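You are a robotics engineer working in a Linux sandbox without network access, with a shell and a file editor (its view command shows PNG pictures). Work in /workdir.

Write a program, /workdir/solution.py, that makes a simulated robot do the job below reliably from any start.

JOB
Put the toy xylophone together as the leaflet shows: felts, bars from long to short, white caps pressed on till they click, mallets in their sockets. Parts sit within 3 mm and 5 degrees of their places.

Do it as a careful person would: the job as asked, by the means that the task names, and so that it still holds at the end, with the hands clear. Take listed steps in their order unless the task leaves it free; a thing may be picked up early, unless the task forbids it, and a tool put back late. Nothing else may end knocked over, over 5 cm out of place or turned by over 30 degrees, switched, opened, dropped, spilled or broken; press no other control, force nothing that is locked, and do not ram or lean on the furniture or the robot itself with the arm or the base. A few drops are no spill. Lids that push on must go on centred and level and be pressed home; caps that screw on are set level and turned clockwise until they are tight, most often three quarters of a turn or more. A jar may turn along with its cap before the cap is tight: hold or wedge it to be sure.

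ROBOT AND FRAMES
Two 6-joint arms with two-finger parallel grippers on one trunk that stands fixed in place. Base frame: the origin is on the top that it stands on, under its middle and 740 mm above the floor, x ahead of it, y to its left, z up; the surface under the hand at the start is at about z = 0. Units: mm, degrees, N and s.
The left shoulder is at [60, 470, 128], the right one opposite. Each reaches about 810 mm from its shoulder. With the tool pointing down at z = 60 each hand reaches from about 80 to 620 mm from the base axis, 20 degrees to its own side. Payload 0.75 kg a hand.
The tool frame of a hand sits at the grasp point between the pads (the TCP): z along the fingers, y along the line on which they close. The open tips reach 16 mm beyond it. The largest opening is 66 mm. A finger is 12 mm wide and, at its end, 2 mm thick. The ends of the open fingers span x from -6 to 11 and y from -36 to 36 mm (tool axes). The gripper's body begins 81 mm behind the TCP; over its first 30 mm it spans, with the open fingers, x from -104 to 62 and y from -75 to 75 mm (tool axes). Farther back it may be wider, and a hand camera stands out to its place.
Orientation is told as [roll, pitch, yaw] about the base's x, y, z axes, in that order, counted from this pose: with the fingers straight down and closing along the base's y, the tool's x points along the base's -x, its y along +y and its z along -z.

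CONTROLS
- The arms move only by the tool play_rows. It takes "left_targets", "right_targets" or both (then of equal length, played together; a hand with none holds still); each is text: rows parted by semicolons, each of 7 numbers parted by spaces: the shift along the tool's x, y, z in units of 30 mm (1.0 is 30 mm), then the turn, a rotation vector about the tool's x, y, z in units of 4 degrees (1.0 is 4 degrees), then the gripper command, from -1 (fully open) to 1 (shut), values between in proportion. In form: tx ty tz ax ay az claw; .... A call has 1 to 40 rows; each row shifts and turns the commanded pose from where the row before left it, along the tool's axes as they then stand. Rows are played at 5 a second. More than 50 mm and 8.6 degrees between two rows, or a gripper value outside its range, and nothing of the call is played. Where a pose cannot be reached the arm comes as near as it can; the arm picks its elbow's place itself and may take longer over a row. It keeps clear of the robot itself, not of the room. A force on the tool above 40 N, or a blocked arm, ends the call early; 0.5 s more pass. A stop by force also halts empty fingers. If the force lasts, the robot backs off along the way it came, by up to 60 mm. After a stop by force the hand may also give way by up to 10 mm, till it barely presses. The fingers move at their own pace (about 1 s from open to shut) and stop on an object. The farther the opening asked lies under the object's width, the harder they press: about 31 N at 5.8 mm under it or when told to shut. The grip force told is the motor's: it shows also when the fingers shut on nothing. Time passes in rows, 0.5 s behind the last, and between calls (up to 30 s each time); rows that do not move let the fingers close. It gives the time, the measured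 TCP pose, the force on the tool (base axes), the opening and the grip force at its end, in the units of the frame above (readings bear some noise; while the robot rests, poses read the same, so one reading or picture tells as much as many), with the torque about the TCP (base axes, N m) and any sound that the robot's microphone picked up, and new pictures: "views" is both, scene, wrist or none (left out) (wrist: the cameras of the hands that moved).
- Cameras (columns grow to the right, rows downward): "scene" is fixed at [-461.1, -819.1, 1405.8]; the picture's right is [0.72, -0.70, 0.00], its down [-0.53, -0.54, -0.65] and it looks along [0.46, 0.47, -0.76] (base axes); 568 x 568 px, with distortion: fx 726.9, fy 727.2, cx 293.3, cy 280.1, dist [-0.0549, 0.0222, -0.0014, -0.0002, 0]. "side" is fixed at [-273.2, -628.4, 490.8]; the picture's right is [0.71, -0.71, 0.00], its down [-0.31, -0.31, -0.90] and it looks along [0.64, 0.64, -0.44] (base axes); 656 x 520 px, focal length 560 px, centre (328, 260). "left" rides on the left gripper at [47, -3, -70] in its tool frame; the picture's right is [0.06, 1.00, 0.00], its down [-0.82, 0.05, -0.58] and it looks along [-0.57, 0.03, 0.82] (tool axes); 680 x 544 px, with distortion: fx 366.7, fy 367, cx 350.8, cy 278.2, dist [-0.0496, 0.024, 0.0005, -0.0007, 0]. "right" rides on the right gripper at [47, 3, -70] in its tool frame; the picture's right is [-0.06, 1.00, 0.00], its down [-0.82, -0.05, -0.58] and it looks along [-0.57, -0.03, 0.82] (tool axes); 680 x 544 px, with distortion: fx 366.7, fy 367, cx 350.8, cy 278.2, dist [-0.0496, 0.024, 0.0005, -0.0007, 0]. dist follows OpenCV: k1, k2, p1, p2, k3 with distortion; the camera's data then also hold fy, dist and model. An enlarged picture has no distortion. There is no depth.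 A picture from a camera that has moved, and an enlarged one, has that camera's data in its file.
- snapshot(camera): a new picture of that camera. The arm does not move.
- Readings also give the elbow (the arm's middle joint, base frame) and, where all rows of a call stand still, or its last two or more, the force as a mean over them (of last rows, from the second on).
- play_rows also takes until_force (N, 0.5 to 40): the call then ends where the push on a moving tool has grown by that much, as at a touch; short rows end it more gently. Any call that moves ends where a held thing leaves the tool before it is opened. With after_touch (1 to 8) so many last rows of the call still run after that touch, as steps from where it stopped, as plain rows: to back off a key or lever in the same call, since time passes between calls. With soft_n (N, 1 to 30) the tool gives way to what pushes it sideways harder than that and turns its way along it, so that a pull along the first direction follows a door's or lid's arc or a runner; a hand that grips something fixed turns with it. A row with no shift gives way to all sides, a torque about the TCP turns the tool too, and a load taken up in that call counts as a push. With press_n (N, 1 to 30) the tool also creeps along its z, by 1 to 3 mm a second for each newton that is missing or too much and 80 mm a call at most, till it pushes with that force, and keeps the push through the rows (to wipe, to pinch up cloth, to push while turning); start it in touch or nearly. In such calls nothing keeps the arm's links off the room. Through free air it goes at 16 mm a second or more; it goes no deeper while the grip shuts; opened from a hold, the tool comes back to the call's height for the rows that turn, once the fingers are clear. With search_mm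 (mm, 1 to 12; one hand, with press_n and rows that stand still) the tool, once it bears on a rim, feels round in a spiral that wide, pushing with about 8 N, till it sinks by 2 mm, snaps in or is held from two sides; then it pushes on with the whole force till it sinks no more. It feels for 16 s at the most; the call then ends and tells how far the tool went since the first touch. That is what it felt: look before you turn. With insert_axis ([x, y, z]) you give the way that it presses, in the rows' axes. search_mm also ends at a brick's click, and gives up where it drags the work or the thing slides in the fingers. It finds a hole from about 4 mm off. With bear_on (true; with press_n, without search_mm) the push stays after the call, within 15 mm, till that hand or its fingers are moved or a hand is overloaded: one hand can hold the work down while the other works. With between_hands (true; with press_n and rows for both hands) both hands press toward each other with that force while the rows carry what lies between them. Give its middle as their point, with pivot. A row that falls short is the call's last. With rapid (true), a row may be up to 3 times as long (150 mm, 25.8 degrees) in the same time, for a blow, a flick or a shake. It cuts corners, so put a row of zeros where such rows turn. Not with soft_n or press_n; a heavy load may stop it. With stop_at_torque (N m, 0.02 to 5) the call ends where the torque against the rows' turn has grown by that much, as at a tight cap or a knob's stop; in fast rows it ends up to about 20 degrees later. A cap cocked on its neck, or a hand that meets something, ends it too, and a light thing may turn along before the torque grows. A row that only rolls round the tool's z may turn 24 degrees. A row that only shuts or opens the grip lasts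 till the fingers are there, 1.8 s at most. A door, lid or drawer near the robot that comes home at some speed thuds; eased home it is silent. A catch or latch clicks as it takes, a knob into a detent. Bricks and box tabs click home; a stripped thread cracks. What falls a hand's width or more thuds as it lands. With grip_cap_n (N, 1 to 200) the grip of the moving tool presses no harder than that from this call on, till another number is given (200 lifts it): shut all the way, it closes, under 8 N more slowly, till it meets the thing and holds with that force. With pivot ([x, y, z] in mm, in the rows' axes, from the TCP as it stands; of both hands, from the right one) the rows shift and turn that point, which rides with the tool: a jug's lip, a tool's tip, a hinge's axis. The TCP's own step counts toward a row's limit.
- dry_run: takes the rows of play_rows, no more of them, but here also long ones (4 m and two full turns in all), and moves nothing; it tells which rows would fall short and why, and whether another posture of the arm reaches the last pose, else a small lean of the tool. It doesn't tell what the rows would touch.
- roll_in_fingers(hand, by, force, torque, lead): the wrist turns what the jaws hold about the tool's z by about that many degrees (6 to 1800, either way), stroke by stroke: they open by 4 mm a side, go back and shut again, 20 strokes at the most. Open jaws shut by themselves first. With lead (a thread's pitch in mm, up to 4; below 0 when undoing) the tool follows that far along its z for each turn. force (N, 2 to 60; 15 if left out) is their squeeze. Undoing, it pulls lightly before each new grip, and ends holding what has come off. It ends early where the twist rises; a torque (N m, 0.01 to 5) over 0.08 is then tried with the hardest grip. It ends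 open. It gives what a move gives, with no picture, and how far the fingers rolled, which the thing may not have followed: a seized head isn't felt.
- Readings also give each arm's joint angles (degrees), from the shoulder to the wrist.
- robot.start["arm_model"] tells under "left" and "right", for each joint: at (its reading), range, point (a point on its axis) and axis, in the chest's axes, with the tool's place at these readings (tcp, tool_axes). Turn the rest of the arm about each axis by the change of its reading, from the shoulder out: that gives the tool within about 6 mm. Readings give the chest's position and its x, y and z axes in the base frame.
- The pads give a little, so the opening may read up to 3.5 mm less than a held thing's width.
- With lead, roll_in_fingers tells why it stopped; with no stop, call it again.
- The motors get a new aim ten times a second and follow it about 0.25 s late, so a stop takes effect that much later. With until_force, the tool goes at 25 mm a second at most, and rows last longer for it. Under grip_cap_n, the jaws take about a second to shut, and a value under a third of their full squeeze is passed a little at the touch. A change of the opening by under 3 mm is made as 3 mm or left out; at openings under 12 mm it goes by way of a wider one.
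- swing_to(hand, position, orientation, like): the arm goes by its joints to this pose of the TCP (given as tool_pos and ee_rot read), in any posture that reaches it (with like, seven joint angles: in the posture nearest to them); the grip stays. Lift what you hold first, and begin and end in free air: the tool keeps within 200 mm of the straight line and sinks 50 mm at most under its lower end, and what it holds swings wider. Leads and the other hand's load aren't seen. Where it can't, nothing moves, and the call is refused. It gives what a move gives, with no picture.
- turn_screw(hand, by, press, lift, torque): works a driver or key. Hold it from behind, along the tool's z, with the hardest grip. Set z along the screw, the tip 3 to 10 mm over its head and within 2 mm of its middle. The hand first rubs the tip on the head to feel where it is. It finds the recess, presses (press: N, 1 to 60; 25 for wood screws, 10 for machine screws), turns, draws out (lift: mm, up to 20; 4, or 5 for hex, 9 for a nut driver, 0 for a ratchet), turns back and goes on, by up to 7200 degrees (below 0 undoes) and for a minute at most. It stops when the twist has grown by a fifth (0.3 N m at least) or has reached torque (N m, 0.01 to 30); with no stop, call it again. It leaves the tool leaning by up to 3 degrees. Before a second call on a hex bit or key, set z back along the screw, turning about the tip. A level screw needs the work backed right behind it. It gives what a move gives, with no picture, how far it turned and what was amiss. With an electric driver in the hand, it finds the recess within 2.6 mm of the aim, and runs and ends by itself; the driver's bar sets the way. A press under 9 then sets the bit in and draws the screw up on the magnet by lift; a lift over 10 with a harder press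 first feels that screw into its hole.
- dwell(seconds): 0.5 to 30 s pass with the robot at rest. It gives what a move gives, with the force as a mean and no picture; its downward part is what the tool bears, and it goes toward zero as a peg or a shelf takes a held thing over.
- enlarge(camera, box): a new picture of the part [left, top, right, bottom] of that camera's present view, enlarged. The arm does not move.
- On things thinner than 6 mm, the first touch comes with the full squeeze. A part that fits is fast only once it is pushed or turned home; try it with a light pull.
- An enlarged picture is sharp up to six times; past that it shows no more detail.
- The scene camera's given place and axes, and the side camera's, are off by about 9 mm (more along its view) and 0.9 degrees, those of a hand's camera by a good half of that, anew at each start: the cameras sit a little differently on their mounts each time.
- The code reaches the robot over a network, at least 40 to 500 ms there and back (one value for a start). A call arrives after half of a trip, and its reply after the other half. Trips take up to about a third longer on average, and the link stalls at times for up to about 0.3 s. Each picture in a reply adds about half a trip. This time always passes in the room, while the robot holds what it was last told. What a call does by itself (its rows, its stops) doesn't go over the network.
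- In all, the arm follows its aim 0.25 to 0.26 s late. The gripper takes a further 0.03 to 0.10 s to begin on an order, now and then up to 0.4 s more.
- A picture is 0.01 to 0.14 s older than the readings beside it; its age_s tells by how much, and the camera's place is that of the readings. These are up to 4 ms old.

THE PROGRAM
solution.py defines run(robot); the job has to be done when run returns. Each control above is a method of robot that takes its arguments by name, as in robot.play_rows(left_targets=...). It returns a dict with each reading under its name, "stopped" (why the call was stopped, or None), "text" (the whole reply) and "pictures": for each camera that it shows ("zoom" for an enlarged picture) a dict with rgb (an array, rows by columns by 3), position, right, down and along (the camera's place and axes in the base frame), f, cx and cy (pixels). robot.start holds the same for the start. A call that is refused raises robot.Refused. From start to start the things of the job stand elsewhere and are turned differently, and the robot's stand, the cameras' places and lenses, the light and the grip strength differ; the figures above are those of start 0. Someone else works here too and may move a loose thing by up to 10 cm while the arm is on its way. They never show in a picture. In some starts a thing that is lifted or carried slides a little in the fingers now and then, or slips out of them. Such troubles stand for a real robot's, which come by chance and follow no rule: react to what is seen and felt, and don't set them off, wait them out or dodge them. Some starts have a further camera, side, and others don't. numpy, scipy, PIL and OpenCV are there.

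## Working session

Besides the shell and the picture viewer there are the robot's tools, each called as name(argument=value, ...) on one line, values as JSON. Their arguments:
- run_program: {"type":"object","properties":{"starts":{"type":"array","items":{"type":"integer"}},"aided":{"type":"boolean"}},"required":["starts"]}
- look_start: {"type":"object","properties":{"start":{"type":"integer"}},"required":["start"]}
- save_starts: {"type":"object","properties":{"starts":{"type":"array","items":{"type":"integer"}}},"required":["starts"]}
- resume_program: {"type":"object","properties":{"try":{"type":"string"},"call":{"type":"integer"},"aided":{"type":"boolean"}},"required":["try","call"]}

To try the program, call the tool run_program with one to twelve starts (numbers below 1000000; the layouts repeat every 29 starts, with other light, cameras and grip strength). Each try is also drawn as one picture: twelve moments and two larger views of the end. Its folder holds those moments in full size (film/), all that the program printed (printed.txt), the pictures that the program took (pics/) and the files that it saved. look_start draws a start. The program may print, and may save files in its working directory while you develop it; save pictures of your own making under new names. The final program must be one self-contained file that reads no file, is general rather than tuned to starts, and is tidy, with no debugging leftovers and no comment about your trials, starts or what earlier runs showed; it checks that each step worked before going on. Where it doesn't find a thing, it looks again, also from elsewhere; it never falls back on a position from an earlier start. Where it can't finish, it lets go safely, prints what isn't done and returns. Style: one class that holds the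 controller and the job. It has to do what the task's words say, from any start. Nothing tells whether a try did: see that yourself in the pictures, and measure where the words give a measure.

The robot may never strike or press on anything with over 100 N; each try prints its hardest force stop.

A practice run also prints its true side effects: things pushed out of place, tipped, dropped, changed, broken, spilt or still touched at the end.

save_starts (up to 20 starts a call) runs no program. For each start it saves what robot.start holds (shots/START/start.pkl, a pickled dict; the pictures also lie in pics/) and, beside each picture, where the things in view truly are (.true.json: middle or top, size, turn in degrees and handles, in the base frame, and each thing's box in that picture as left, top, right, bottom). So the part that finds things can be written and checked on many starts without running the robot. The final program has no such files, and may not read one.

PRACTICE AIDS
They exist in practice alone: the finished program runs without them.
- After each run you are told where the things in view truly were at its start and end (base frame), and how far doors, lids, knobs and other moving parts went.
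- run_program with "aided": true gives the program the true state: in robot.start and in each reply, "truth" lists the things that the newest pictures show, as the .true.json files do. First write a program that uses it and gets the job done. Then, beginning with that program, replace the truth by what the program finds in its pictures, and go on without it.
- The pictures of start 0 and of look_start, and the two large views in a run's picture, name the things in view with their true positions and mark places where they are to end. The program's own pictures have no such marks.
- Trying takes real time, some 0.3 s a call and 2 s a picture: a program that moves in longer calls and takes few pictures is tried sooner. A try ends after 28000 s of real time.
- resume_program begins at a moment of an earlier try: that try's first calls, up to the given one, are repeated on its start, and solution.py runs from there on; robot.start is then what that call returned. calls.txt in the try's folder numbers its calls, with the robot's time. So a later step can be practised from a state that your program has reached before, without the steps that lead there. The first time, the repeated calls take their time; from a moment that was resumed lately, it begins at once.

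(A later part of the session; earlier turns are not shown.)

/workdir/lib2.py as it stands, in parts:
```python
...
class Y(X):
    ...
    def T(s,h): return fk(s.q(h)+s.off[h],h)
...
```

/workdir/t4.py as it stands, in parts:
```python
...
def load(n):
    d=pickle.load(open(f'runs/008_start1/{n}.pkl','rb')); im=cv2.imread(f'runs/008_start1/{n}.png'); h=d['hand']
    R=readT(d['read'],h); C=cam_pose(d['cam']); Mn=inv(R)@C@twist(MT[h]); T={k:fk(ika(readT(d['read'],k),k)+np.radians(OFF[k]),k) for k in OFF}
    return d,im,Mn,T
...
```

```bash
cd /workdir && ls && cat src/a_geometry.py
```

```text
ba0.py
ba1.pkl
ba1.py
ba2.py
c1.py
c2.pkl
c2.py
c3.pkl
c3.py
c4.py
e1.py
e10.py
e11.py
e12.py
e2.py
e3.py
e4.py
e5.py
e6.py
e7.py
e8.py
e9.py
fm.py
g.pkl
geo.py
kin.py
lib0.py
lib1.py
lib2.py
mont.py
pics
plot.py
runs
shots
solution.py
src
start0
t1.py
t2.py
t3.py
t4.py
t5.py
t6.py
v
"""Puts the toy xylophone together: felts, bars from long to short, caps, mallets.

The hand cameras survey the table and calibrate both arms on the frame. Every part is then
looked at closely, gripped, measured in the hand against the frame, lowered onto its place
and checked there. Lengths are in mm, angles in radians, poses are 4 x 4 matrices.
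"""
from itertools import product
from types import SimpleNamespace as Item

import cv2
import numpy as np
from scipy.optimize import least_squares
from scipy.spatial import ConvexHull
from scipy.spatial.transform import Rotation

DEG = np.pi / 180


# ---------------------------------------------------------------- poses

def pose(turn=np.eye(3), place=(0, 0, 0)):
    result = np.eye(4)
    result[:3, :3] = turn
    result[:3, 3] = place
    return result


def rot(x=0.0, y=0.0, z=0.0):
    return cv2.Rodrigues(np.array([x, y, z], float))[0]


def flat(x=0.0, y=0.0, z=0.0, yaw=0.0):
    return pose(rot(z=yaw), (x, y, z))


def inv(at):
    return pose(at[:3, :3].T, -at[:3, :3].T @ at[:3, 3])


def put(at, points):
    return np.asarray(points, float) @ at[:3, :3].T + at[:3, 3]


def twist(step):
    return pose(rot(*step[:3]), step[3:])


def untwist(at):
    return np.r_[Rotation.from_matrix(at[:3, :3]).as_rotvec(), at[:3, 3]]


def shifted(at, x=0.0, y=0.0, z=0.0):
    return pose(at[:3, :3], at[:3, 3] + (x, y, z))


def heading(at):
    return np.arctan2(at[1, 0], at[0, 0])


def norm(vectors):
    return np.linalg.norm(vectors, axis=-1)


def unit(vectors):
    return vectors / np.maximum(norm(vectors), 1e-12)[..., None]


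# ---------------------------------------------------------------- shapes

def solid(points):
    """The faces [normal, offset] of the points' convex hull; inside, all of them give < 0."""
    return np.unique(ConvexHull(points).equations.round(6) + 0.0, axis=0)


def placed(at, faces):
    normals = faces[:, :3] @ at[:3, :3].T
    return np.c_[normals, faces[:, 3] - normals @ at[:3, 3]]


def corners(*ranges):
    return np.array(list(product(*ranges)), float)


def circle(radius, z, centre=(0, 0), count=32):
    angles = np.arange(count) * 2 * np.pi / count
    return np.c_[centre + radius * np.c_[np.cos(angles), np.sin(angles)], np.full(count, z)]


def rim(points, weight=1.0):
    """A closed line of sharp edges, as a shape."""
    edges = np.c_[points, np.roll(points, -1, 0), np.full(len(points), weight)]
    return Item(edges=edges, rounds=[], solids=[])


def joined(*shapes):
    """A shape has sharp edges [from, to, weight], round bodies and convex solids."""
    return Item(edges=np.concatenate([shape.edges for shape in shapes]),
                rounds=[body for shape in shapes for body in shape.rounds],
                solids=[body for shape in shapes for body in shape.solids])


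def moved(at, shape, weight=1.0):
    edges = shape.edges
    return Item(edges=np.c_[put(at, edges[:, :3]), put(at, edges[:, 3:6]), edges[:, 6] * weight],
                rounds=[(put(at, points), own * weight) for points, own in shape.rounds],
                solids=[placed(at, faces) for faces in shape.solids])


def prism(outline, bottom, top, weight=1.0):
    low, high = (np.c_[outline, np.full(len(outline), z)] for z in (bottom, top))
    shape = joined(rim(high, weight), rim(low, weight / 2))
    shape.solids = [solid(np.r_[low, high])]
    return shape


def block(length, width, height, weight=1.0):
    outline = np.array([(-1, -1), (1, -1), (1, 1), (-1, 1)]) * (length / 2, width / 2)
    return prism(outline, -height / 2, height / 2, weight)


def lathe(profile, centre=(0, 0)):
    """A convex body turned about z from its profile of (z, radius)."""
    fine = np.concatenate([circle(radius, z, centre) for z, radius in profile])
    waist = max(radius for _, radius in profile)
    core = [circle(min(waist, radius * 1.15), z, centre, 8) for z, radius in (profile[0], profile[-1])]
    return Item(edges=np.zeros((0, 7)), rounds=[(fine, 1.0)], solids=[solid(np.concatenate(core))])


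def pierced(length, width, height, holes, radius):
    rims = [rim(circle(radius, height / 2, (x, 0)), 2.0) for x in holes]
    return joined(block(length, width, height), *rims)
```

```bash
cd /workdir && cat geo.py kin.py lib1.py lib2.py e12.py
```

```text
import numpy as np, cv2
from scipy.spatial.transform import Rotation as Rot
from types import SimpleNamespace as Item

def rot(v): return cv2.Rodrigues(np.asarray(v,float))[0]
def pose(R=np.eye(3),p=(0,0,0)):
    T=np.eye(4); T[:3,:3]=R; T[:3,3]=p; return T
def inv(T): return pose(T[:3,:3].T,-T[:3,:3].T@T[:3,3])
def put(T,P): return P@T[:3,:3].T+T[:3,3]
def twist(d): return pose(rot(d[:3]),d[3:])
def untwist(T): return np.r_[Rot.from_matrix(T[:3,:3]).as_rotvec(),T[:3,3]]
def flat(x,y,yaw,z=0): return pose(rot([0,0,yaw]),(x,y,z))
def unit(v): return v/np.maximum(np.linalg.norm(v,axis=-1,keepdims=True),1e-12)

def project(cam,Q):
    z=np.maximum(Q[:,2],1e-3); x=Q[:,0]/z; y=Q[:,1]/z
    if 'dist' in cam:
        k1,k2,p1,p2,_=cam['dist']; r=np.minimum(x*x+y*y,3); s=1+k1*r+k2*r*r
        x,y=x*s+2*p1*x*y+p2*(r+2*x*x),y*s+p1*(r+2*y*y)+2*p2*x*y
    return np.c_[cam['f']*x+cam['cx']-.5,cam.get('fy',cam['f'])*y+cam['cy']-.5]
def rays(cam,uv):
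    K=np.array([[cam['f'],0,cam['cx']-.5],[0,cam.get('fy',cam['f']),cam['cy']-.5],[0,0,1]])
    q=cv2.undistortPoints(np.asarray(uv,float).reshape(-1,1,2),K,np.array(cam.get('dist',[0]*5),float))[:,0]
    return np.c_[q,np.ones(len(q))]
def cam_pose(c): 
    R=np.array([c['right'],c['down'],c['along']]).T; U,_,V=np.linalg.svd(R); return pose(U@V,c['position'])

def ring(c,r,z,n=16):
    a=(np.arange(n)+.5)*2*np.pi/n
    return np.c_[c[0]+r*np.cos(a),c[1]+r*np.sin(a),np.full(n,z)],np.c_[-np.sin(a),np.cos(a),np.zeros(n)]
def line(a,b,n):
    t=((np.arange(n)+.5)/n)[:,None]; a=np.array(a,float); b=np.array(b,float)
    return a+(b-a)*t,np.tile(unit(b-a),(n,1))
def planes(poly,z0,z1):
    e=np.roll(poly,-1,0)-poly; n=unit(np.c_[e[:,1],-e[:,0]])
    return np.r_[np.c_[n,np.zeros(len(n)),(n*poly).sum(1)],[[0,0,1,z1],[0,0,-1,-z0]]]
def hidden(eye,P,solids,grow=-.15):
    out=np.zeros(len(P),bool); D=P-eye
    for S in solids:
        den=D@S[:,:3].T; t=(S[:,3]+grow-S[:,:3]@eye)/np.where(np.abs(den)<1e-9,1e-9,den)
        lo=np.where(den<0,t,0).max(1); hi=np.where(den>=0,t,1).min(1)
        out|=np.maximum(lo,0)<np.minimum(hi,1)
    return out
from geo import *
R0=np.diag([-1.,1,-1]); M=np.array([[0,0,1.],[0,1,0],[-1,0,0]])
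def rpy2R(a): return Rot.from_euler('xyz',a,degrees=True).as_matrix()@R0
def Rx(a): c,s=np.cos(a),np.sin(a); return np.array([[1,0,0],[0,c,-s],[0,s,c]])
def Ry(a): c,s=np.cos(a),np.sin(a); return np.array([[c,0,s],[0,1,0],[-s,0,c]])
def Rz(a): c,s=np.cos(a),np.sin(a); return np.array([[c,-s,0],[s,c,0],[0,0,1]])
def joints(r,h):
    q=np.radians(np.delete(r[h+'_joint angles'],2)); s=1 if h=='right' else -1
    return q*[s,1,1,s,1,s]
def chain(q,h,L=199.8):
    o=np.array([60,470 if h=='left' else -470,128.]); A=Rz(q[0]); B=A@Ry(q[1]); e=o+B@[59.55,0,300]; C=B@Ry(q[2]-np.pi/2); w=e+300*C[:,0]
    D=C@Rx(q[3]); E=D@Ry(q[4]); F=E@Rx(q[5])
    return pose(F@M,w+L*F[:,0]),np.array([o,o,e,w,w,w]),np.array([A[:,2],A[:,1],A[:,1],C[:,0],D[:,1],E[:,0]])
def fk(q,h): return chain(q,h)[0]
def ik(T,h,q0):
    q=np.array(q0,float)
    for i in range(6):
        X,o,a=chain(q,h); J=np.r_[a.T,np.cross(a,X[:3,3]-o).T]
        q+=np.linalg.solve(J,np.r_[Rot.from_matrix(T[:3,:3]@X[:3,:3].T).as_rotvec(),T[:3,3]-X[:3,3]])
    return q
def readT(r,h): return pose(rpy2R(r[h+'_ee_rot']),r[h+'_tool_pos'])
import pickle
def ika(T,h):
    w=T[:3,3]-199.8*T[:3,2]-[60,470 if h=='left' else -470,128]
    r=np.hypot(w[0],w[1]); d=np.hypot(r,w[2]); L1=305.85
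    c=(L1*L1+d*d-9e4)/(2*L1*d)
    if abs(c)>1: return None
    f1=np.arctan2(w[2],r)+np.arccos(c); f2=np.arctan2(w[2]-L1*np.sin(f1),r-L1*np.cos(f1))
    a1=np.arctan2(w[1],w[0]); q2=np.pi/2-np.arctan2(59.55,300)-f1
    W=(Rz(a1)@Ry(-f2)).T@T[:3,:3]@M.T
    return np.array([a1,q2,np.pi/2-f2-q2,np.arctan2(W[1,0],-W[2,0]),np.arccos(W[0,0]),np.arctan2(W[0,1],W[0,2])])
def P(p,rpy): return pose(rpy2R(rpy),p)
class X:
    def __init__(s,robot):
        s.r=robot; s.last=robot.start; s.log=[]; s.g={'left':-1,'right':-1}; s.qc={}
        s.lag={h:np.radians([[-.2,-.9,-.45,-.3,-.2,-.2],[.2,.45,.4,.3,.2,.2]]) for h in s.g}
        for h in s.g:
            s.last=robot.swing_to(hand=h,position=list(s.last[h+'_tool_pos']),orientation=list(s.last[h+'_ee_rot']),like=list(s.last[h+'_joint angles'])); s.qc[h]=ika(readT(robot.start,h),h) 
    def q(s,h): return ika(readT(s.last,h),h)
    def play(s,h,qs,**k):
        rows=[]; T=fk(s.qc[h],h)
        for q in qs:
            N=fk(q,h); d=untwist(inv(T)@N); T=N; rows.append(' '.join('%.6f'%v for v in np.r_[d[3:]/30,np.degrees(d[:3])/4,s.g[h]]))
        for i in range(0,len(rows),40):
            s.last=r=s.r.play_rows(**{h+'_targets':';'.join(rows[i:i+40])},**k)
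            if r['stopped'] or any('out of reach' in a for a in r): print(r['text']); raise SystemExit
        s.log.append((h,s.qc[h],qs[-1],s.q(h),{k:v for k,v in r.items() if k not in('text','pictures')})); s.qc[h]=qs[-1]
    def go(s,h,T,hold=1):
        q1=ika(T,h); q0=s.qc[h]; Ts=[fk(q0+(q1-q0)*t,h) for t in np.linspace(0,1,20)]
        d=np.array([untwist(inv(a)@b) for a,b in zip(Ts,Ts[1:])]); n=int(np.ceil(19*max(np.linalg.norm(d[:,:3],axis=1).max()/.14,np.linalg.norm(d[:,3:],axis=1).max()/40)+.01))
        s.play(h,[q0+(q1-q0)*(i+1)/n for i in range(n)]+[q1]*hold)
    def grip(s,h,w): s.g[h]=1-w/33; s.play(h,[s.qc[h]]*4)
    def snap(s,h,name,box=None):
        r=s.r.snapshot(camera=h) if box is None else s.r.enlarge(camera=h,box=box)
        p=r['pictures'][h if box is None else 'zoom']
        cv2.imwrite(name+'.png',p['rgb'][:,:,::-1])
        pickle.dump(dict(cam={k:v for k,v in p.items() if k!='rgb'},read={k:v for k,v in s.last.items() if k not in('pictures','text')},hand=h),open(name+'.pkl','wb'))
    def fine(s,h,T,n=1):
        q0=s.q(h); qt=ika(T,h); d=qt-q0; lag=s.lag[h]
        mv=abs(d)>np.radians([.03,.04,.06,.06,.06,.1])
        up=(d>0).astype(int); j=np.arange(6)
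        qc=np.where(mv,qt+lag[up,j],s.qc[h])
        s.play(h,[qc-np.where(mv,d,0)*(n-1-i)/n for i in range(n)]+[qc])
        q1=s.q(h); seen=qc-q1; sg=2*up-1; moved=(q1-q0)*sg>np.radians(.07)
        new=np.where(moved,lag[up,j]+.7*(seen-lag[up,j]),seen+.0*d)
        lag[up,j]=np.where(mv,new,lag[up,j])
        e=readT(s.last,h)[:3,3]-T[:3,3]
        print('   ',np.round(e,1),np.round(np.degrees(q1-qt),2),np.round(np.degrees(seen),2))
    def done(s): pickle.dump(s.log,open('log.pkl','wb'))
def R2rpy(R): return Rot.from_matrix(R@R0).as_euler('xyz',degrees=True)
class Y(X):
    def __init__(s,robot,off):
        X.__init__(s,robot); s.off={h:np.radians(o) for h,o in off.items()}; s.f=open('out.txt','w')
        s.lag={h:np.radians([[-.2,-1.8,-.6,-.1,-.4,-.2],[.2,-.8,.1,.1,.1,.2]]) for h in s.g}
    def T(s,h): return fk(s.q(h)+s.off[h],h)
    def sw(s,h,q):
        T=fk(q,h); sg=1 if h=='right' else -1; like=np.insert(np.degrees(q)*[sg,1,1,sg,1,sg],2,0); t0=s.last['t']
        try: s.last=s.r.swing_to(hand=h,position=[float(v) for v in T[:3,3]],orientation=[float(v) for v in R2rpy(T[:3,:3])],like=[float(v) for v in like])
        except s.r.Refused as e: print('REFUSED',e,file=s.f); return False
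        if s.last['stopped']: print('STOPPED',s.last['text'],file=s.f)
        s.log.append((h,s.qc[h],q,s.q(h),{k:v for k,v in s.last.items() if k not in('text','pictures')})); s.qc[h]=q; s.dt=s.last['t']-t0
        return True
    def step(s,h,T,tag=''):
        q0=s.q(h); qt=ika(T,h)-s.off[h]; d=qt-q0; lag=s.lag[h]
        mv=abs(d)>np.radians([.03,.04,.06,.06,.06,.1])
        up=(d>0).astype(int); j=np.arange(6)
        qc=np.where(mv,qt+lag[up,j],s.qc[h])
        if not s.sw(h,qc): return False
        q1=s.q(h); seen=qc-q1; sg=2*up-1; moved=(q1-q0)*sg>np.radians(.07)
        new=np.where(moved,lag[up,j]+.8*(seen-lag[up,j]),seen+np.clip(d,-.003,.003))
        lag[up,j]=np.where(mv,new,lag[up,j])
        e=s.T(h)[:3,3]-T[:3,3]
        print(tag,T[:3,3],e,np.degrees(q1-qt),np.degrees(seen),up*mv+(mv*1-1)*-7,s.last[h+'_force'],'%.1f'%s.dt,file=s.f)
        return True
def run(robot):
    x=Y(robot,dict(left=[0]*6,right=[0]*6))
    for h,s in(('right',1),('left',-1)): x.sw(h,ika(P([290,-300*s,330],[0,0,0]),h))
    for h,s in(('right',1),('left',-1)):
        q=x.qc[h].copy()
        for k,yaw in enumerate((-100,-50,0,50,100,150,200)):
            q[5]=q[0]-np.radians(yaw*s); x.sw(h,q.copy()); x.snap(h,f'{h}{k}')
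    print(list(robot.snapshot(camera='left').keys()))
    x.f.close(); x.done()
```

```bash
cd /workdir && cat fm.py c3.py t4.py mont.py
```

```text
from geo import *
G0=dict(v0=48,dv=2.13,zA=55,zB=48.5,su=160,sv=24,sz=44,sR=11,sr=5.7,u0=-174,u1=174,w0=68.5,w1=45,pz=12,rz=29,rw=9,re0=16.5,re1=16,pr=2.5,tr=1.25,th=3,pu=-146,pitch=38,rwi=9)
def frame_edges(g,eye):
    E=[];S=[]
    def add(k,pt): E.append((pt[0],pt[1],np.full(len(pt[0]),k)))
    def sil(c,r0,z0,r1,z1,n,k):
        d=eye[:2]-c; L=np.linalg.norm(d); a=np.arctan2(d[1],d[0]); sl=(r1-r0)/(z1-z0)
        b=np.arccos(np.clip((r0+sl*(eye[2]-z0))/L,-1,1))
        for s in(-1,1):
            e=np.array([np.cos(a+s*b),np.sin(a+s*b)]); add(k,line(np.r_[c+r0*e,z0],np.r_[c+r1*e,z1],n))
    P=np.array([[g['u0'],-g['w0']],[g['u1'],-g['w1']],[g['u1'],g['w1']],[g['u0'],g['w0']]])
    S.append(planes(P,0,g['pz']))
    for i in range(4):
        a,b=P[i],P[(i+1)%4]; e=unit(b-a)*15; n=80 if i%2==0 else 22
        add(0,line(np.r_[a+e,g['pz']],np.r_[b-e,g['pz']],n)); add(1,line(np.r_[a+e,0],np.r_[b-e,0],n))
    for s in(-1,1):
        pins=np.c_[g['pu']+g['pitch']*np.arange(8),s*(g['v0']-g['dv']*np.arange(8))]
        e=unit(pins[-1]-pins[0]); n=np.array([-e[1],e[0]]); a=pins[0]-e*g['re0']; b=pins[-1]+e*g['re1']
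        w1,w2=(g['rw'],g['rwi']) if s<0 else (g['rwi'],g['rw'])
        P=np.array([a-n*w1,b-n*w1,b+n*w2,a+n*w2]); S.append(planes(P,g['pz'],g['rz']))
        for i in range(4):
            a,b=P[i],P[(i+1)%4]; m=80 if i%2==0 else 6
            add(2,line(np.r_[a,g['rz']],np.r_[b,g['rz']],m)); add(3,line(np.r_[a,g['pz']],np.r_[b,g['pz']],m))
        zt=g['zA'] if s<0 else g['zB']
        for c in pins:
            add(4,ring(c,g['tr'],zt,10)); sil(c,g['pr'],zt-15,g['pr'],zt-g['th'],5,5)
            S.append(planes(ring(c,g['pr'],0,8)[0][:,:2],g['rz'],zt-g['th']))
        c=np.array([g['su'],s*g['sv']]); add(6,ring(c,g['sR'],g['sz'],24)); add(7,ring(c,g['sr'],g['sz'],20)); sil(c,g['sR'],g['pz']+4,g['sR'],g['sz'],8,8)
        S.append(planes(ring(c,g['sR'],0,16)[0][:,:2],g['pz'],g['sz']))
    return [np.concatenate(x) for x in zip(*E)],S
def prep(rgb):
    return cv2.GaussianBlur(cv2.cvtColor(rgb.astype(np.float32)/255,cv2.COLOR_RGB2Lab),(0,0),.7)
def finger_mask(rgb):
    m=((cv2.GaussianBlur(rgb,(0,0),1.5).max(2)<80)).astype(np.uint8)
    m=cv2.morphologyEx(m,cv2.MORPH_OPEN,np.ones((9,9)))
    n,l,st,_=cv2.connectedComponentsWithStats(m)
    return cv2.dilate(np.isin(l,[i for i in range(1,n) if st[i,4]>8000]).astype(np.uint8),np.ones((11,11)))>0
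def candidates(lab,uv,n,R,k=3):
    s=np.arange(-R-1,R+1.01,.5); t=np.c_[-n[:,1],n[:,0]]
    def prof(o):
        xy=(uv[:,None]+o*t[:,None]+s[None,:,None]*n[:,None]).astype(np.float32)
        return cv2.remap(lab,xy[...,0],xy[...,1],cv2.INTER_LINEAR,borderMode=cv2.BORDER_REPLICATE)
    a,b,c=prof(-1),prof(0),prof(1); m=(a+b+c)/3
    g=np.linalg.norm(m[:,2:]-m[:,:-2],axis=2); gt=np.linalg.norm(a-c,axis=2)[:,1:-1]/2
    pk=(g[:,1:-1]>=g[:,:-2])&(g[:,1:-1]>g[:,2:])&(g[:,1:-1]>1.5*gt[:,1:-1])
    off=.25*(g[:,:-2]-g[:,2:])/np.minimum(g[:,:-2]-2*g[:,1:-1]+g[:,2:],-1e-6)
    st=np.where(pk,g[:,1:-1],0); idx=np.argsort(-st,1)[:,:k]
    st=np.take_along_axis(st,idx,1); pos=s[2:-2][idx]+np.take_along_axis(np.clip(off,-.5,.5),idx,1)
    return pos,st**2/(st**2+3**2)*(st>.8)
def sample(cam,lab,mask,T,g,R):
    eye=inv(T)[:3,3]; (P,D,K),S=frame_edges(g,eye)
    Q=put(T,P); uv=project(cam,Q); H,W=lab.shape[:2]
    ok=(Q[:,2]>20)&(uv[:,0]>3)&(uv[:,0]<W-4)&(uv[:,1]>3)&(uv[:,1]<H-4)
    i=np.flatnonzero(ok); i=i[~mask[uv[i,1].astype(int),uv[i,0].astype(int)]]; i=i[~hidden(eye,P[i],S)]
    if len(i)<20: return Item(i=i)
    t=unit(project(cam,put(T,P[i]+.1*D[i]))-uv[i]); n=np.c_[-t[:,1],t[:,0]]
    pos,w=candidates(lab,uv[i],n,R,3 if R<10 else 5)
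    return Item(i=i,P=P[i],K=K[i],uv=uv[i],n=n,pos=pos,w=w)
def jac(cam,Q,n):
    a=cam['f']/Q[:,2:]*np.c_[n,-(n*Q[:,:2]).sum(1)/Q[:,2]]
    return np.c_[np.cross(Q,a),a]
KW=np.array([1,.5,.7,.3,1,1,1,1,1])
def track(cam,lab,mask,T0,g,sched,prior=(.06,8)):
    T=T0.copy(); L=np.diag([prior[0]**-2]*3+[prior[1]**-2]*3)
    for R,sigs in sched:
        s=sample(cam,lab,mask,T,g,R)
        if len(s.i)<20: return T,s,0,None
        for sg in sigs:
          for it in range(2):
            Q=put(T,s.P); r=s.pos-((project(cam,Q)-s.uv)*s.n).sum(1)[:,None]
            w=s.w*np.exp(-.5*(r/sg)**2); w=w/(w.sum(1,keepdims=True)+.15)*KW[s.K][:,None]
            W=w.sum(1); J=jac(cam,Q,s.n); H=J.T@(J*W[:,None])/sg**2/8
            T=twist(np.linalg.solve(H+L,J.T@(w*r).sum(1)/sg**2/8-L@untwist(T@inv(T0))))@T
    s.r=(w*r).sum(1)/np.maximum(W,1e-9); s.W=W
    return T,s,W.sum()/KW[s.K].sum(),H
def draw(rgb,cam,T,s,sc=1):
    im=cv2.resize(rgb[:,:,::-1],None,fx=sc,fy=sc,interpolation=cv2.INTER_CUBIC)
    for (x,y),w in zip((project(cam,put(T,s.P))+.5)*sc-.5,s.W/KW[s.K]): cv2.circle(im,(int(round(x)),int(round(y))),1,(255,0,0) if w>.4 else (0,0,255),-1)
    return im
from kin import *
import pickle,sys
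from scipy.optimize import least_squares
D=pickle.load(open('c2.pkl','rb'))
def grav(q,h):
    T,o,a=chain(q,h); e,w=o[2],o[3]; z=T[:3,2]; x=T[:3,0]
    ms=[(.8,(o[0]+e*2)/3,2),(.75,(e+w)/2+(w-e)*.1,3),(.12,w+z*35,5),(.7,w+z*90-x*10,6)]
    return np.array([sum(m*9.81*np.cross(c-o[j],[0,0,-1])@a[j] for m,c,k in ms if j<k)/1000 for j in range(6)])
for key,V in D.items():
    h=key[1]
    for v in V:
        v['R']=readT(v['read'],h); v['q']=ik(v['R'],h,joints(v['read'],h)); v['g']=grav(v['q'],h); v['M']=inv(v['R'])@v['C']
    Mn=V[0]['M']
    for v in V: v['q']=ik(v['C']@inv(Mn),h,v['q'])
    def model(x,v,mode):
        dq=x[:6].copy()
        if mode>=1: dq=dq+x[15:21]*v['g']
        if mode>=2: dq=dq+x[21:27]*np.tanh(v['g']/.03)
        return fk(v['q']+dq,h)@Mn@twist(x[6:12])
    def errs(x,mode):
        F=V[0]['F']@flat(x[12],x[13],x[14]); return np.array([untwist(inv(model(x,v,mode))@F@inv(v['T'])) for v in V])
    sg=np.r_[[.05]*6,[.01]*3,[4]*3,.3,.3,.005,[.02]*6,[.02]*6]
    for mode in(0,1,2):
        s=least_squares(lambda x:np.r_[(errs(x,mode)/([.004]*3+[1]*3)).ravel(),x/sg],np.zeros(27),loss='soft_l1',x_scale=sg)
        e=errs(s.x,mode); x=s.x
        print(key,mode,'res',np.degrees(np.median(abs(e[:,:3]),0)*1.48).round(2),(np.median(abs(e[:,3:]),0)*1.48).round(2),'off',np.degrees(x[:6]).round(2),'cam',np.degrees(x[6:9]).round(2),x[9:12].round(1))
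        if mode: print('      flex',np.degrees(x[15:21]).round(2),'lash',np.degrees(x[21:27]).round(2))
        if mode==0: x0=x
    # implied joint errors
    F=V[0]['F']@flat(*x[12:15])
    key_dq=np.array([ik(F@inv(v['T'])@inv(Mn@twist(x[6:12])),h,v['q'])-v['q'] for v in V])
    for v,d in zip(V,key_dq): v['dq']=d
pickle.dump(D,open('c3.pkl','wb'))
from kin import *
import pickle
exec(open('lib1.py').read())
OFF=dict(left=[-.04,.05,-.07,-.25,.11,-2.65],right=[1.46,-.06,.06,-1.04,-2.65,.06]); MT=dict(left=np.r_[np.radians([-.11,-.17,-.24]),.3,6.4,-7.4],right=np.r_[np.radians([.43,.54,.23]),5.4,5,-4.6])
def load(n):
    d=pickle.load(open(f'runs/008_start1/{n}.pkl','rb')); im=cv2.imread(f'runs/008_start1/{n}.png'); h=d['hand']
    R=readT(d['read'],h); C=cam_pose(d['cam']); Mn=inv(R)@C@twist(MT[h]); T={k:fk(ika(readT(d['read'],k),k)+np.radians(OFF[k]),k) for k in OFF}
    return d,im,Mn,T
if __name__=='__main__':
  ims=[]
  for n,ax in(('G0',0),('G1',1)):
    d,im,Mn,T=load(n); S=3
    a,z=np.meshgrid(np.arange(-130,130,1/S),np.arange(-250,30,1/S)); Pp=np.zeros((a.size,3)); Pp[:,ax]=a.ravel(); Pp[:,2]=z.ravel()
    X_=inv(T['right']@Mn)@T['left']; print(inv(X_)[:3,3])
    uv=project(d['cam'],put(X_,Pp)).astype(np.float32).reshape(a.shape+(2,)); o=cv2.remap(im,uv[...,0],uv[...,1],cv2.INTER_CUBIC); o=(255*(o/255.)**.6).astype(np.uint8)
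    for v in range(-120,130,20): cv2.line(o,((v+130)*S,0),((v+130)*S,999),(255,0,0) if v else (0,0,255),1); cv2.putText(o,str(v),((v+130)*S+2,12),0,.4,(0,0,255))
    for v in range(-240,30,20): cv2.line(o,(0,(v+250)*S),(999,(v+250)*S),(255,0,0) if v else (0,0,255),1); cv2.putText(o,str(v),(2,(v+250)*S-2),0,.4,(0,0,255))
    ims.append(o)
  cv2.imwrite('v/m.png',np.hstack(ims))
import sys,cv2,numpy as np
out=sys.argv[1]; cols=int(sys.argv[2]); sc=float(sys.argv[3]); fs=sys.argv[4:]
ims=[]
for f in fs:
    im=cv2.imread(f); im=cv2.resize(im,(int(680*sc),int(544*sc)),interpolation=cv2.INTER_AREA)
    cv2.putText(im,f.split('/')[-1][:-4],(4,16),0,0.5,(0,0,0),3); cv2.putText(im,f.split('/')[-1][:-4],(4,16),0,0.5,(255,255,255),1); ims.append(im)
while len(ims)%cols: ims.append(ims[0]*0)
cv2.imwrite(out,np.vstack([np.hstack(ims[i:i+cols]) for i in range(0,len(ims),cols)]))
```

```bash
cd /workdir && python mont.py v/m.png 4 0.55 runs/016_start0/right?.png runs/016_start0/left?.png && cat shots/0/pics/*scene*.true.json | head -c 2500
```

```text
{"time_s": 0.0, "things": [{"name": "xylophone frame", "centre": [334.0, 22.0, 28.0], "size": [348.0, 131.0, 55.0], "yaw": -83.0, "tilt": 0, "foot_top_z": [0.0, 55.0], "box": [217, 250, 333, 346]}, {"name": "felt strip", "centre": [456.0, -10.0, 13.0], "size": [292.0, 16.0, 5.0], "yaw": -90.0, "tilt": 0, "foot_top_z": [10.0, 15.0], "box": [286, 248, 372, 310]}, {"name": "felt strip", "centre": [504.0, -10.0, 13.0], "size": [292.0, 16.0, 5.0], "yaw": -90.0, "tilt": 0, "foot_top_z": [10.0, 15.0], "box": [304, 242, 385, 304]}, {"name": "red xylophone bar", "centre": [301.0, -369.0, 5.0], "size": [170.0, 24.0, 10.0], "yaw": 51.0, "tilt": 0, "foot_top_z": [0.0, 10.0], "box": [381, 372, 406, 441]}, {"name": "orange xylophone bar", "centre":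 [313.0, 328.0, 5.0], "size": [160.0, 24.0, 10.0], "yaw": 82.0, "tilt": 0, "foot_top_z": [0.0, 10.0], "box": [182, 220, 220, 262]}, {"name": "yellow xylophone bar", "centre": [409.0, -302.0, 5.0], "size": [151.0, 24.0, 10.0], "yaw": -87.0, "tilt": 0, "foot_top_z": [0.0, 10.0], "box": [387, 344, 431, 383]}, {"name": "green xylophone bar", "centre": [163.0, 35.0, 5.0], "size": [147.0, 24.0, 10.0], "yaw": 62.0, "tilt": 0, "foot_top_z": [0.0, 10.0], "box": [217, 309, 240, 361]}, {"name": "teal xylophone bar", "centre": [434.0, 335.0, 5.0], "size": [139.0, 24.0, 10.0], "yaw": -77.0, "tilt": 0, "foot_top_z": [0.0, 10.0], "box": [210, 205, 256, 231]}, {"name": "blue xylophone bar", "centre": [93.0, -251.0, 5.0], "size": [131.0, 24.0, 10.0], "yaw": -92.0, "tilt": 0, "foot_top_z": [0.0, 10.0], "box": [266, 405, 313, 453]}, {"name": "purple xylophone bar", "centre": [86.0, 216.0, 5.0], "size": [124.0, 24.0, 10.0], "yaw": 12.0, "tilt": 0, "foot_top_z": [0.0, 10.0], "box": [146, 291, 178, 322]}, {"name": "pink xylophone bar", "centre": [162.0, -167.0, 5.0], "size": [120.0, 24.0, 10.0], "yaw": 98.0, "tilt": 0, "foot_top_z": [0.0, 10.0], "box": [262, 368, 310, 405]}, {"name": "wooden mallet", "centre": [500.0, -326.0, 15.0], "size": [22.0, 22.0, 152.0], "yaw": -175.0, "tilt": 90, "foot_top_z": [2.0, 28.0], "box": [408, 324, 463, 362]}, {"name": "wooden mallet", "centre": [544.0, -322.0, 15.0], "size": [22.0, 22.0, 152.0], "yaw": 5.0, "tilt": 90, "foot_top_z": [2.0, 28.0], "box": [419, 313, 474, 350]}, {"name": "pin cap", "centre": [563.0, 234.0, 7.0], "size": [14.0, 14.0, 14.0], "yaw": -103.0, "tilt": 0, "foot_top_z": [0.0, 14.0], "box": [289, 210, 294, 217]}, {"name": "pin cap", "centre": [256.0, 295.0, 7.0], "size": [14.0, 14.0, 14.0], "y
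```

View /workdir/v/m.png

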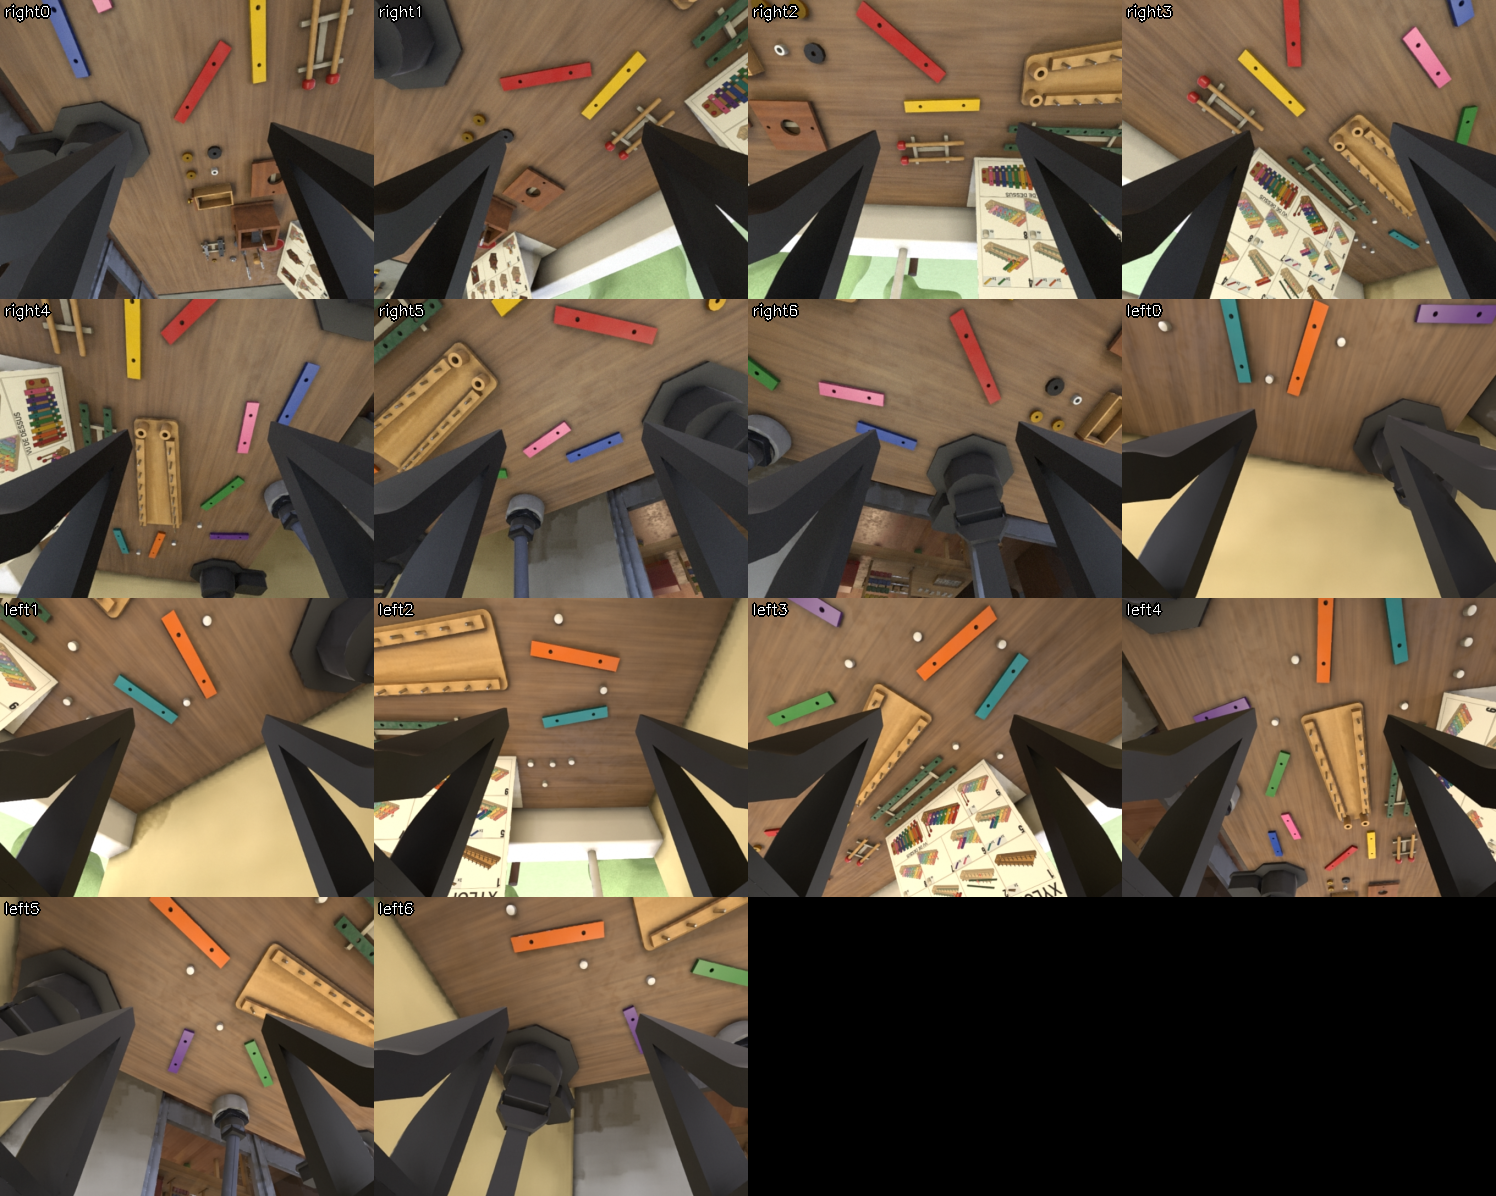

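```bash
cd /workdir && cat > t7.py <<'E'
import json,glob,cv2,numpy as np,collections
np.set_printoptions(precision=2,suppress=True,linewidth=150)
D=collections.defaultdict(list); T=[]
for n in range(29):
  for h in('left','right'):
    f=glob.glob(f'shots/{n}/pics/*{h}.png')[0]; im=cv2.GaussianBlur(cv2.imread(f)[:,:,::-1].astype(np.float32),(0,0),1); L=np.log(im+8)
    top=L[:170].reshape(-1,3); r=top[:,0]-top[:,1]; b=top[:,1]-top[:,2]
    ok=(r>.1)&(r<.5)&(b>.05)&(b<.5); lum=top[ok].mean(1); t=np.median(top[ok][lum<np.percentile(lum,50)],0); T.append(np.exp(t)-8)
    for th in json.load(open(f[:-4]+'.true.json'))['things']:
        l,tp,rr,bt=th['box']
        if l<2 or tp<2 or rr>678 or bt>190 and not(l>240 and rr<440): continue
        if 'mallet' in th['name']: continue
        c=L[(tp+bt)//2,(l+rr)//2]
        if 'cap' in th['name']: c=L[tp:bt,l:rr].reshape(-1,3); c=c[np.argsort(c[:,2])[int(len(c)*.7)]]
        D[th['name']].append(np.r_[np.exp(c)-8,(c-t).mean(),(c-t)[0]-(c-t)[1],(c-t)[1]-(c-t)[2]])
print('table',np.percentile(T,[0,50,100],axis=0).round())
for k,v in D.items(): v=np.array(v); print(k[:12],len(v),np.median(v,0),np.percentile(v[:,3:],10,axis=0),np.percentile(v[:,3:],90,axis=0))
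for n in range(29):
    th=json.load(open(glob.glob(f'shots/{n}/pics/*scene.true.json')[0]))['things']
    F=[t for t in th if 'frame' in t['name']][0]; m=[t['centre'][:2] for t in th if 'mallet' in t['name']]; f=[t['centre'][:2] for t in th if 'felt' in t['name']]
    if n%2==0: print(n,F['centre'][:2],F['yaw'],m,f[-1:])
print([t['name'] for t in th][21:])
E
python t7.py
```

```text
Traceback (most recent call last):
  File "/workdir/t7.py", line 10, in <module>
    l,tp,rr,bt=th['box']
               ~~^^^^^^^
KeyError: 'box'
```

```bash
cd /workdir && sed -i "s/th\['box'\]/th.get('box',[0]*4)/" t7.py && python t7.py
```

```text
table [[ 83.  66.  46.]
 [114.  88.  64.]
 [159. 121.  88.]]
pin cap 38 [207.64 197.64 179.64   0.77  -0.2   -0.21] [ 0.61 -0.23 -0.24] [ 0.91 -0.19 -0.18]
teal xylopho 7 [ 47.46 123.49 115.93   0.2   -1.12  -0.27] [ 0.16 -1.18 -0.33] [ 0.25 -0.77 -0.26]
orange xylop 5 [201.41 100.72  36.68   0.07   0.41   0.53] [0.07 0.4  0.45] [0.11 0.43 0.67]
red xylophon 2 [161.74  47.19  42.96  -0.16   0.94  -0.19] [-0.2   0.93 -0.23] [-0.13  0.94 -0.16]
blue xylopho 1 [ 53.96  81.5  168.61  -0.    -0.54  -0.94] [-0.   -0.54 -0.94] [-0.   -0.54 -0.94]
pink xylopho 3 [228.97 118.31 165.05   0.51   0.36  -0.61] [ 0.46  0.36 -0.64] [ 0.51  0.42 -0.56]
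green xyloph 1 [ 71.07 109.6   76.4    0.11  -0.64   0.05] [ 0.11 -0.64  0.05] [ 0.11 -0.64  0.05]
yellow xylop 1 [230.27 187.81  33.21   0.16  -0.05   1.28] [ 0.16 -0.05  1.28] [ 0.16 -0.05  1.28]
felt strip 1 [ 68.54 100.92  67.84  -0.21  -0.61   0.04] [-0.21 -0.61  0.04] [-0.21 -0.61  0.04]
0 [334.0, 22.0] -83.0 [[500.0, -326.0], [544.0, -322.0]] [[504.0, -10.0]]
2 [278.0, -22.0] -88.0 [[412.0, -250.0], [457.0, -252.0]] [[442.0, 31.0]]
4 [346.0, 120.0] -91.0 [[474.0, -207.0], [517.0, -218.0]] [[503.0, 89.0]]
6 [324.0, 56.0] -88.0 [[464.0, -227.0], [509.0, -227.0]] [[500.0, 49.0]]
8 [340.0, 121.0] 93.0 [[454.0, -118.0], [498.0, -113.0]] [[503.0, 154.0]]
10 [280.0, -12.0] -90.0 [[414.0, -318.0], [458.0, -316.0]] [[454.0, -10.0]]
12 [312.0, 40.0] -79.0 [[462.0, -244.0], [507.0, -241.0]] [[503.0, 48.0]]
14 [280.0, -12.0] -90.0 [[420.0, -291.0], [465.0, -288.0]] [[459.0, 12.0]]
16 [330.0, 138.0] -90.0 [[467.0, -154.0], [511.0, -158.0]] [[504.0, 140.0]]
18 [355.0, 61.0] -91.0 [[430.0, -281.0], [473.0, -292.0]] [[511.0, 36.0]]
20 [259.0, 24.0] -90.0 [[418.0, -333.0], [462.0, -335.0]] [[418.0, 59.0]]
22 [355.0, 47.0] -89.0 [[441.0, -290.0], [485.0, -287.0]] [[507.0, 29.0]]
24 [281.0, -18.0] -99.0 [[418.0, -291.0], [462.0, -291.0]] [[466.0, -24.0]]
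26 [278.0, 54.0] 84.0 [[466.0, -240.0], [511.0, -238.0]] [[506.0, 20.0]]
28 [342.0, 5.0] -89.0 [[486.0, -329.0], [529.0, -318.0]] [[502.0, -11.0]]
[]
```

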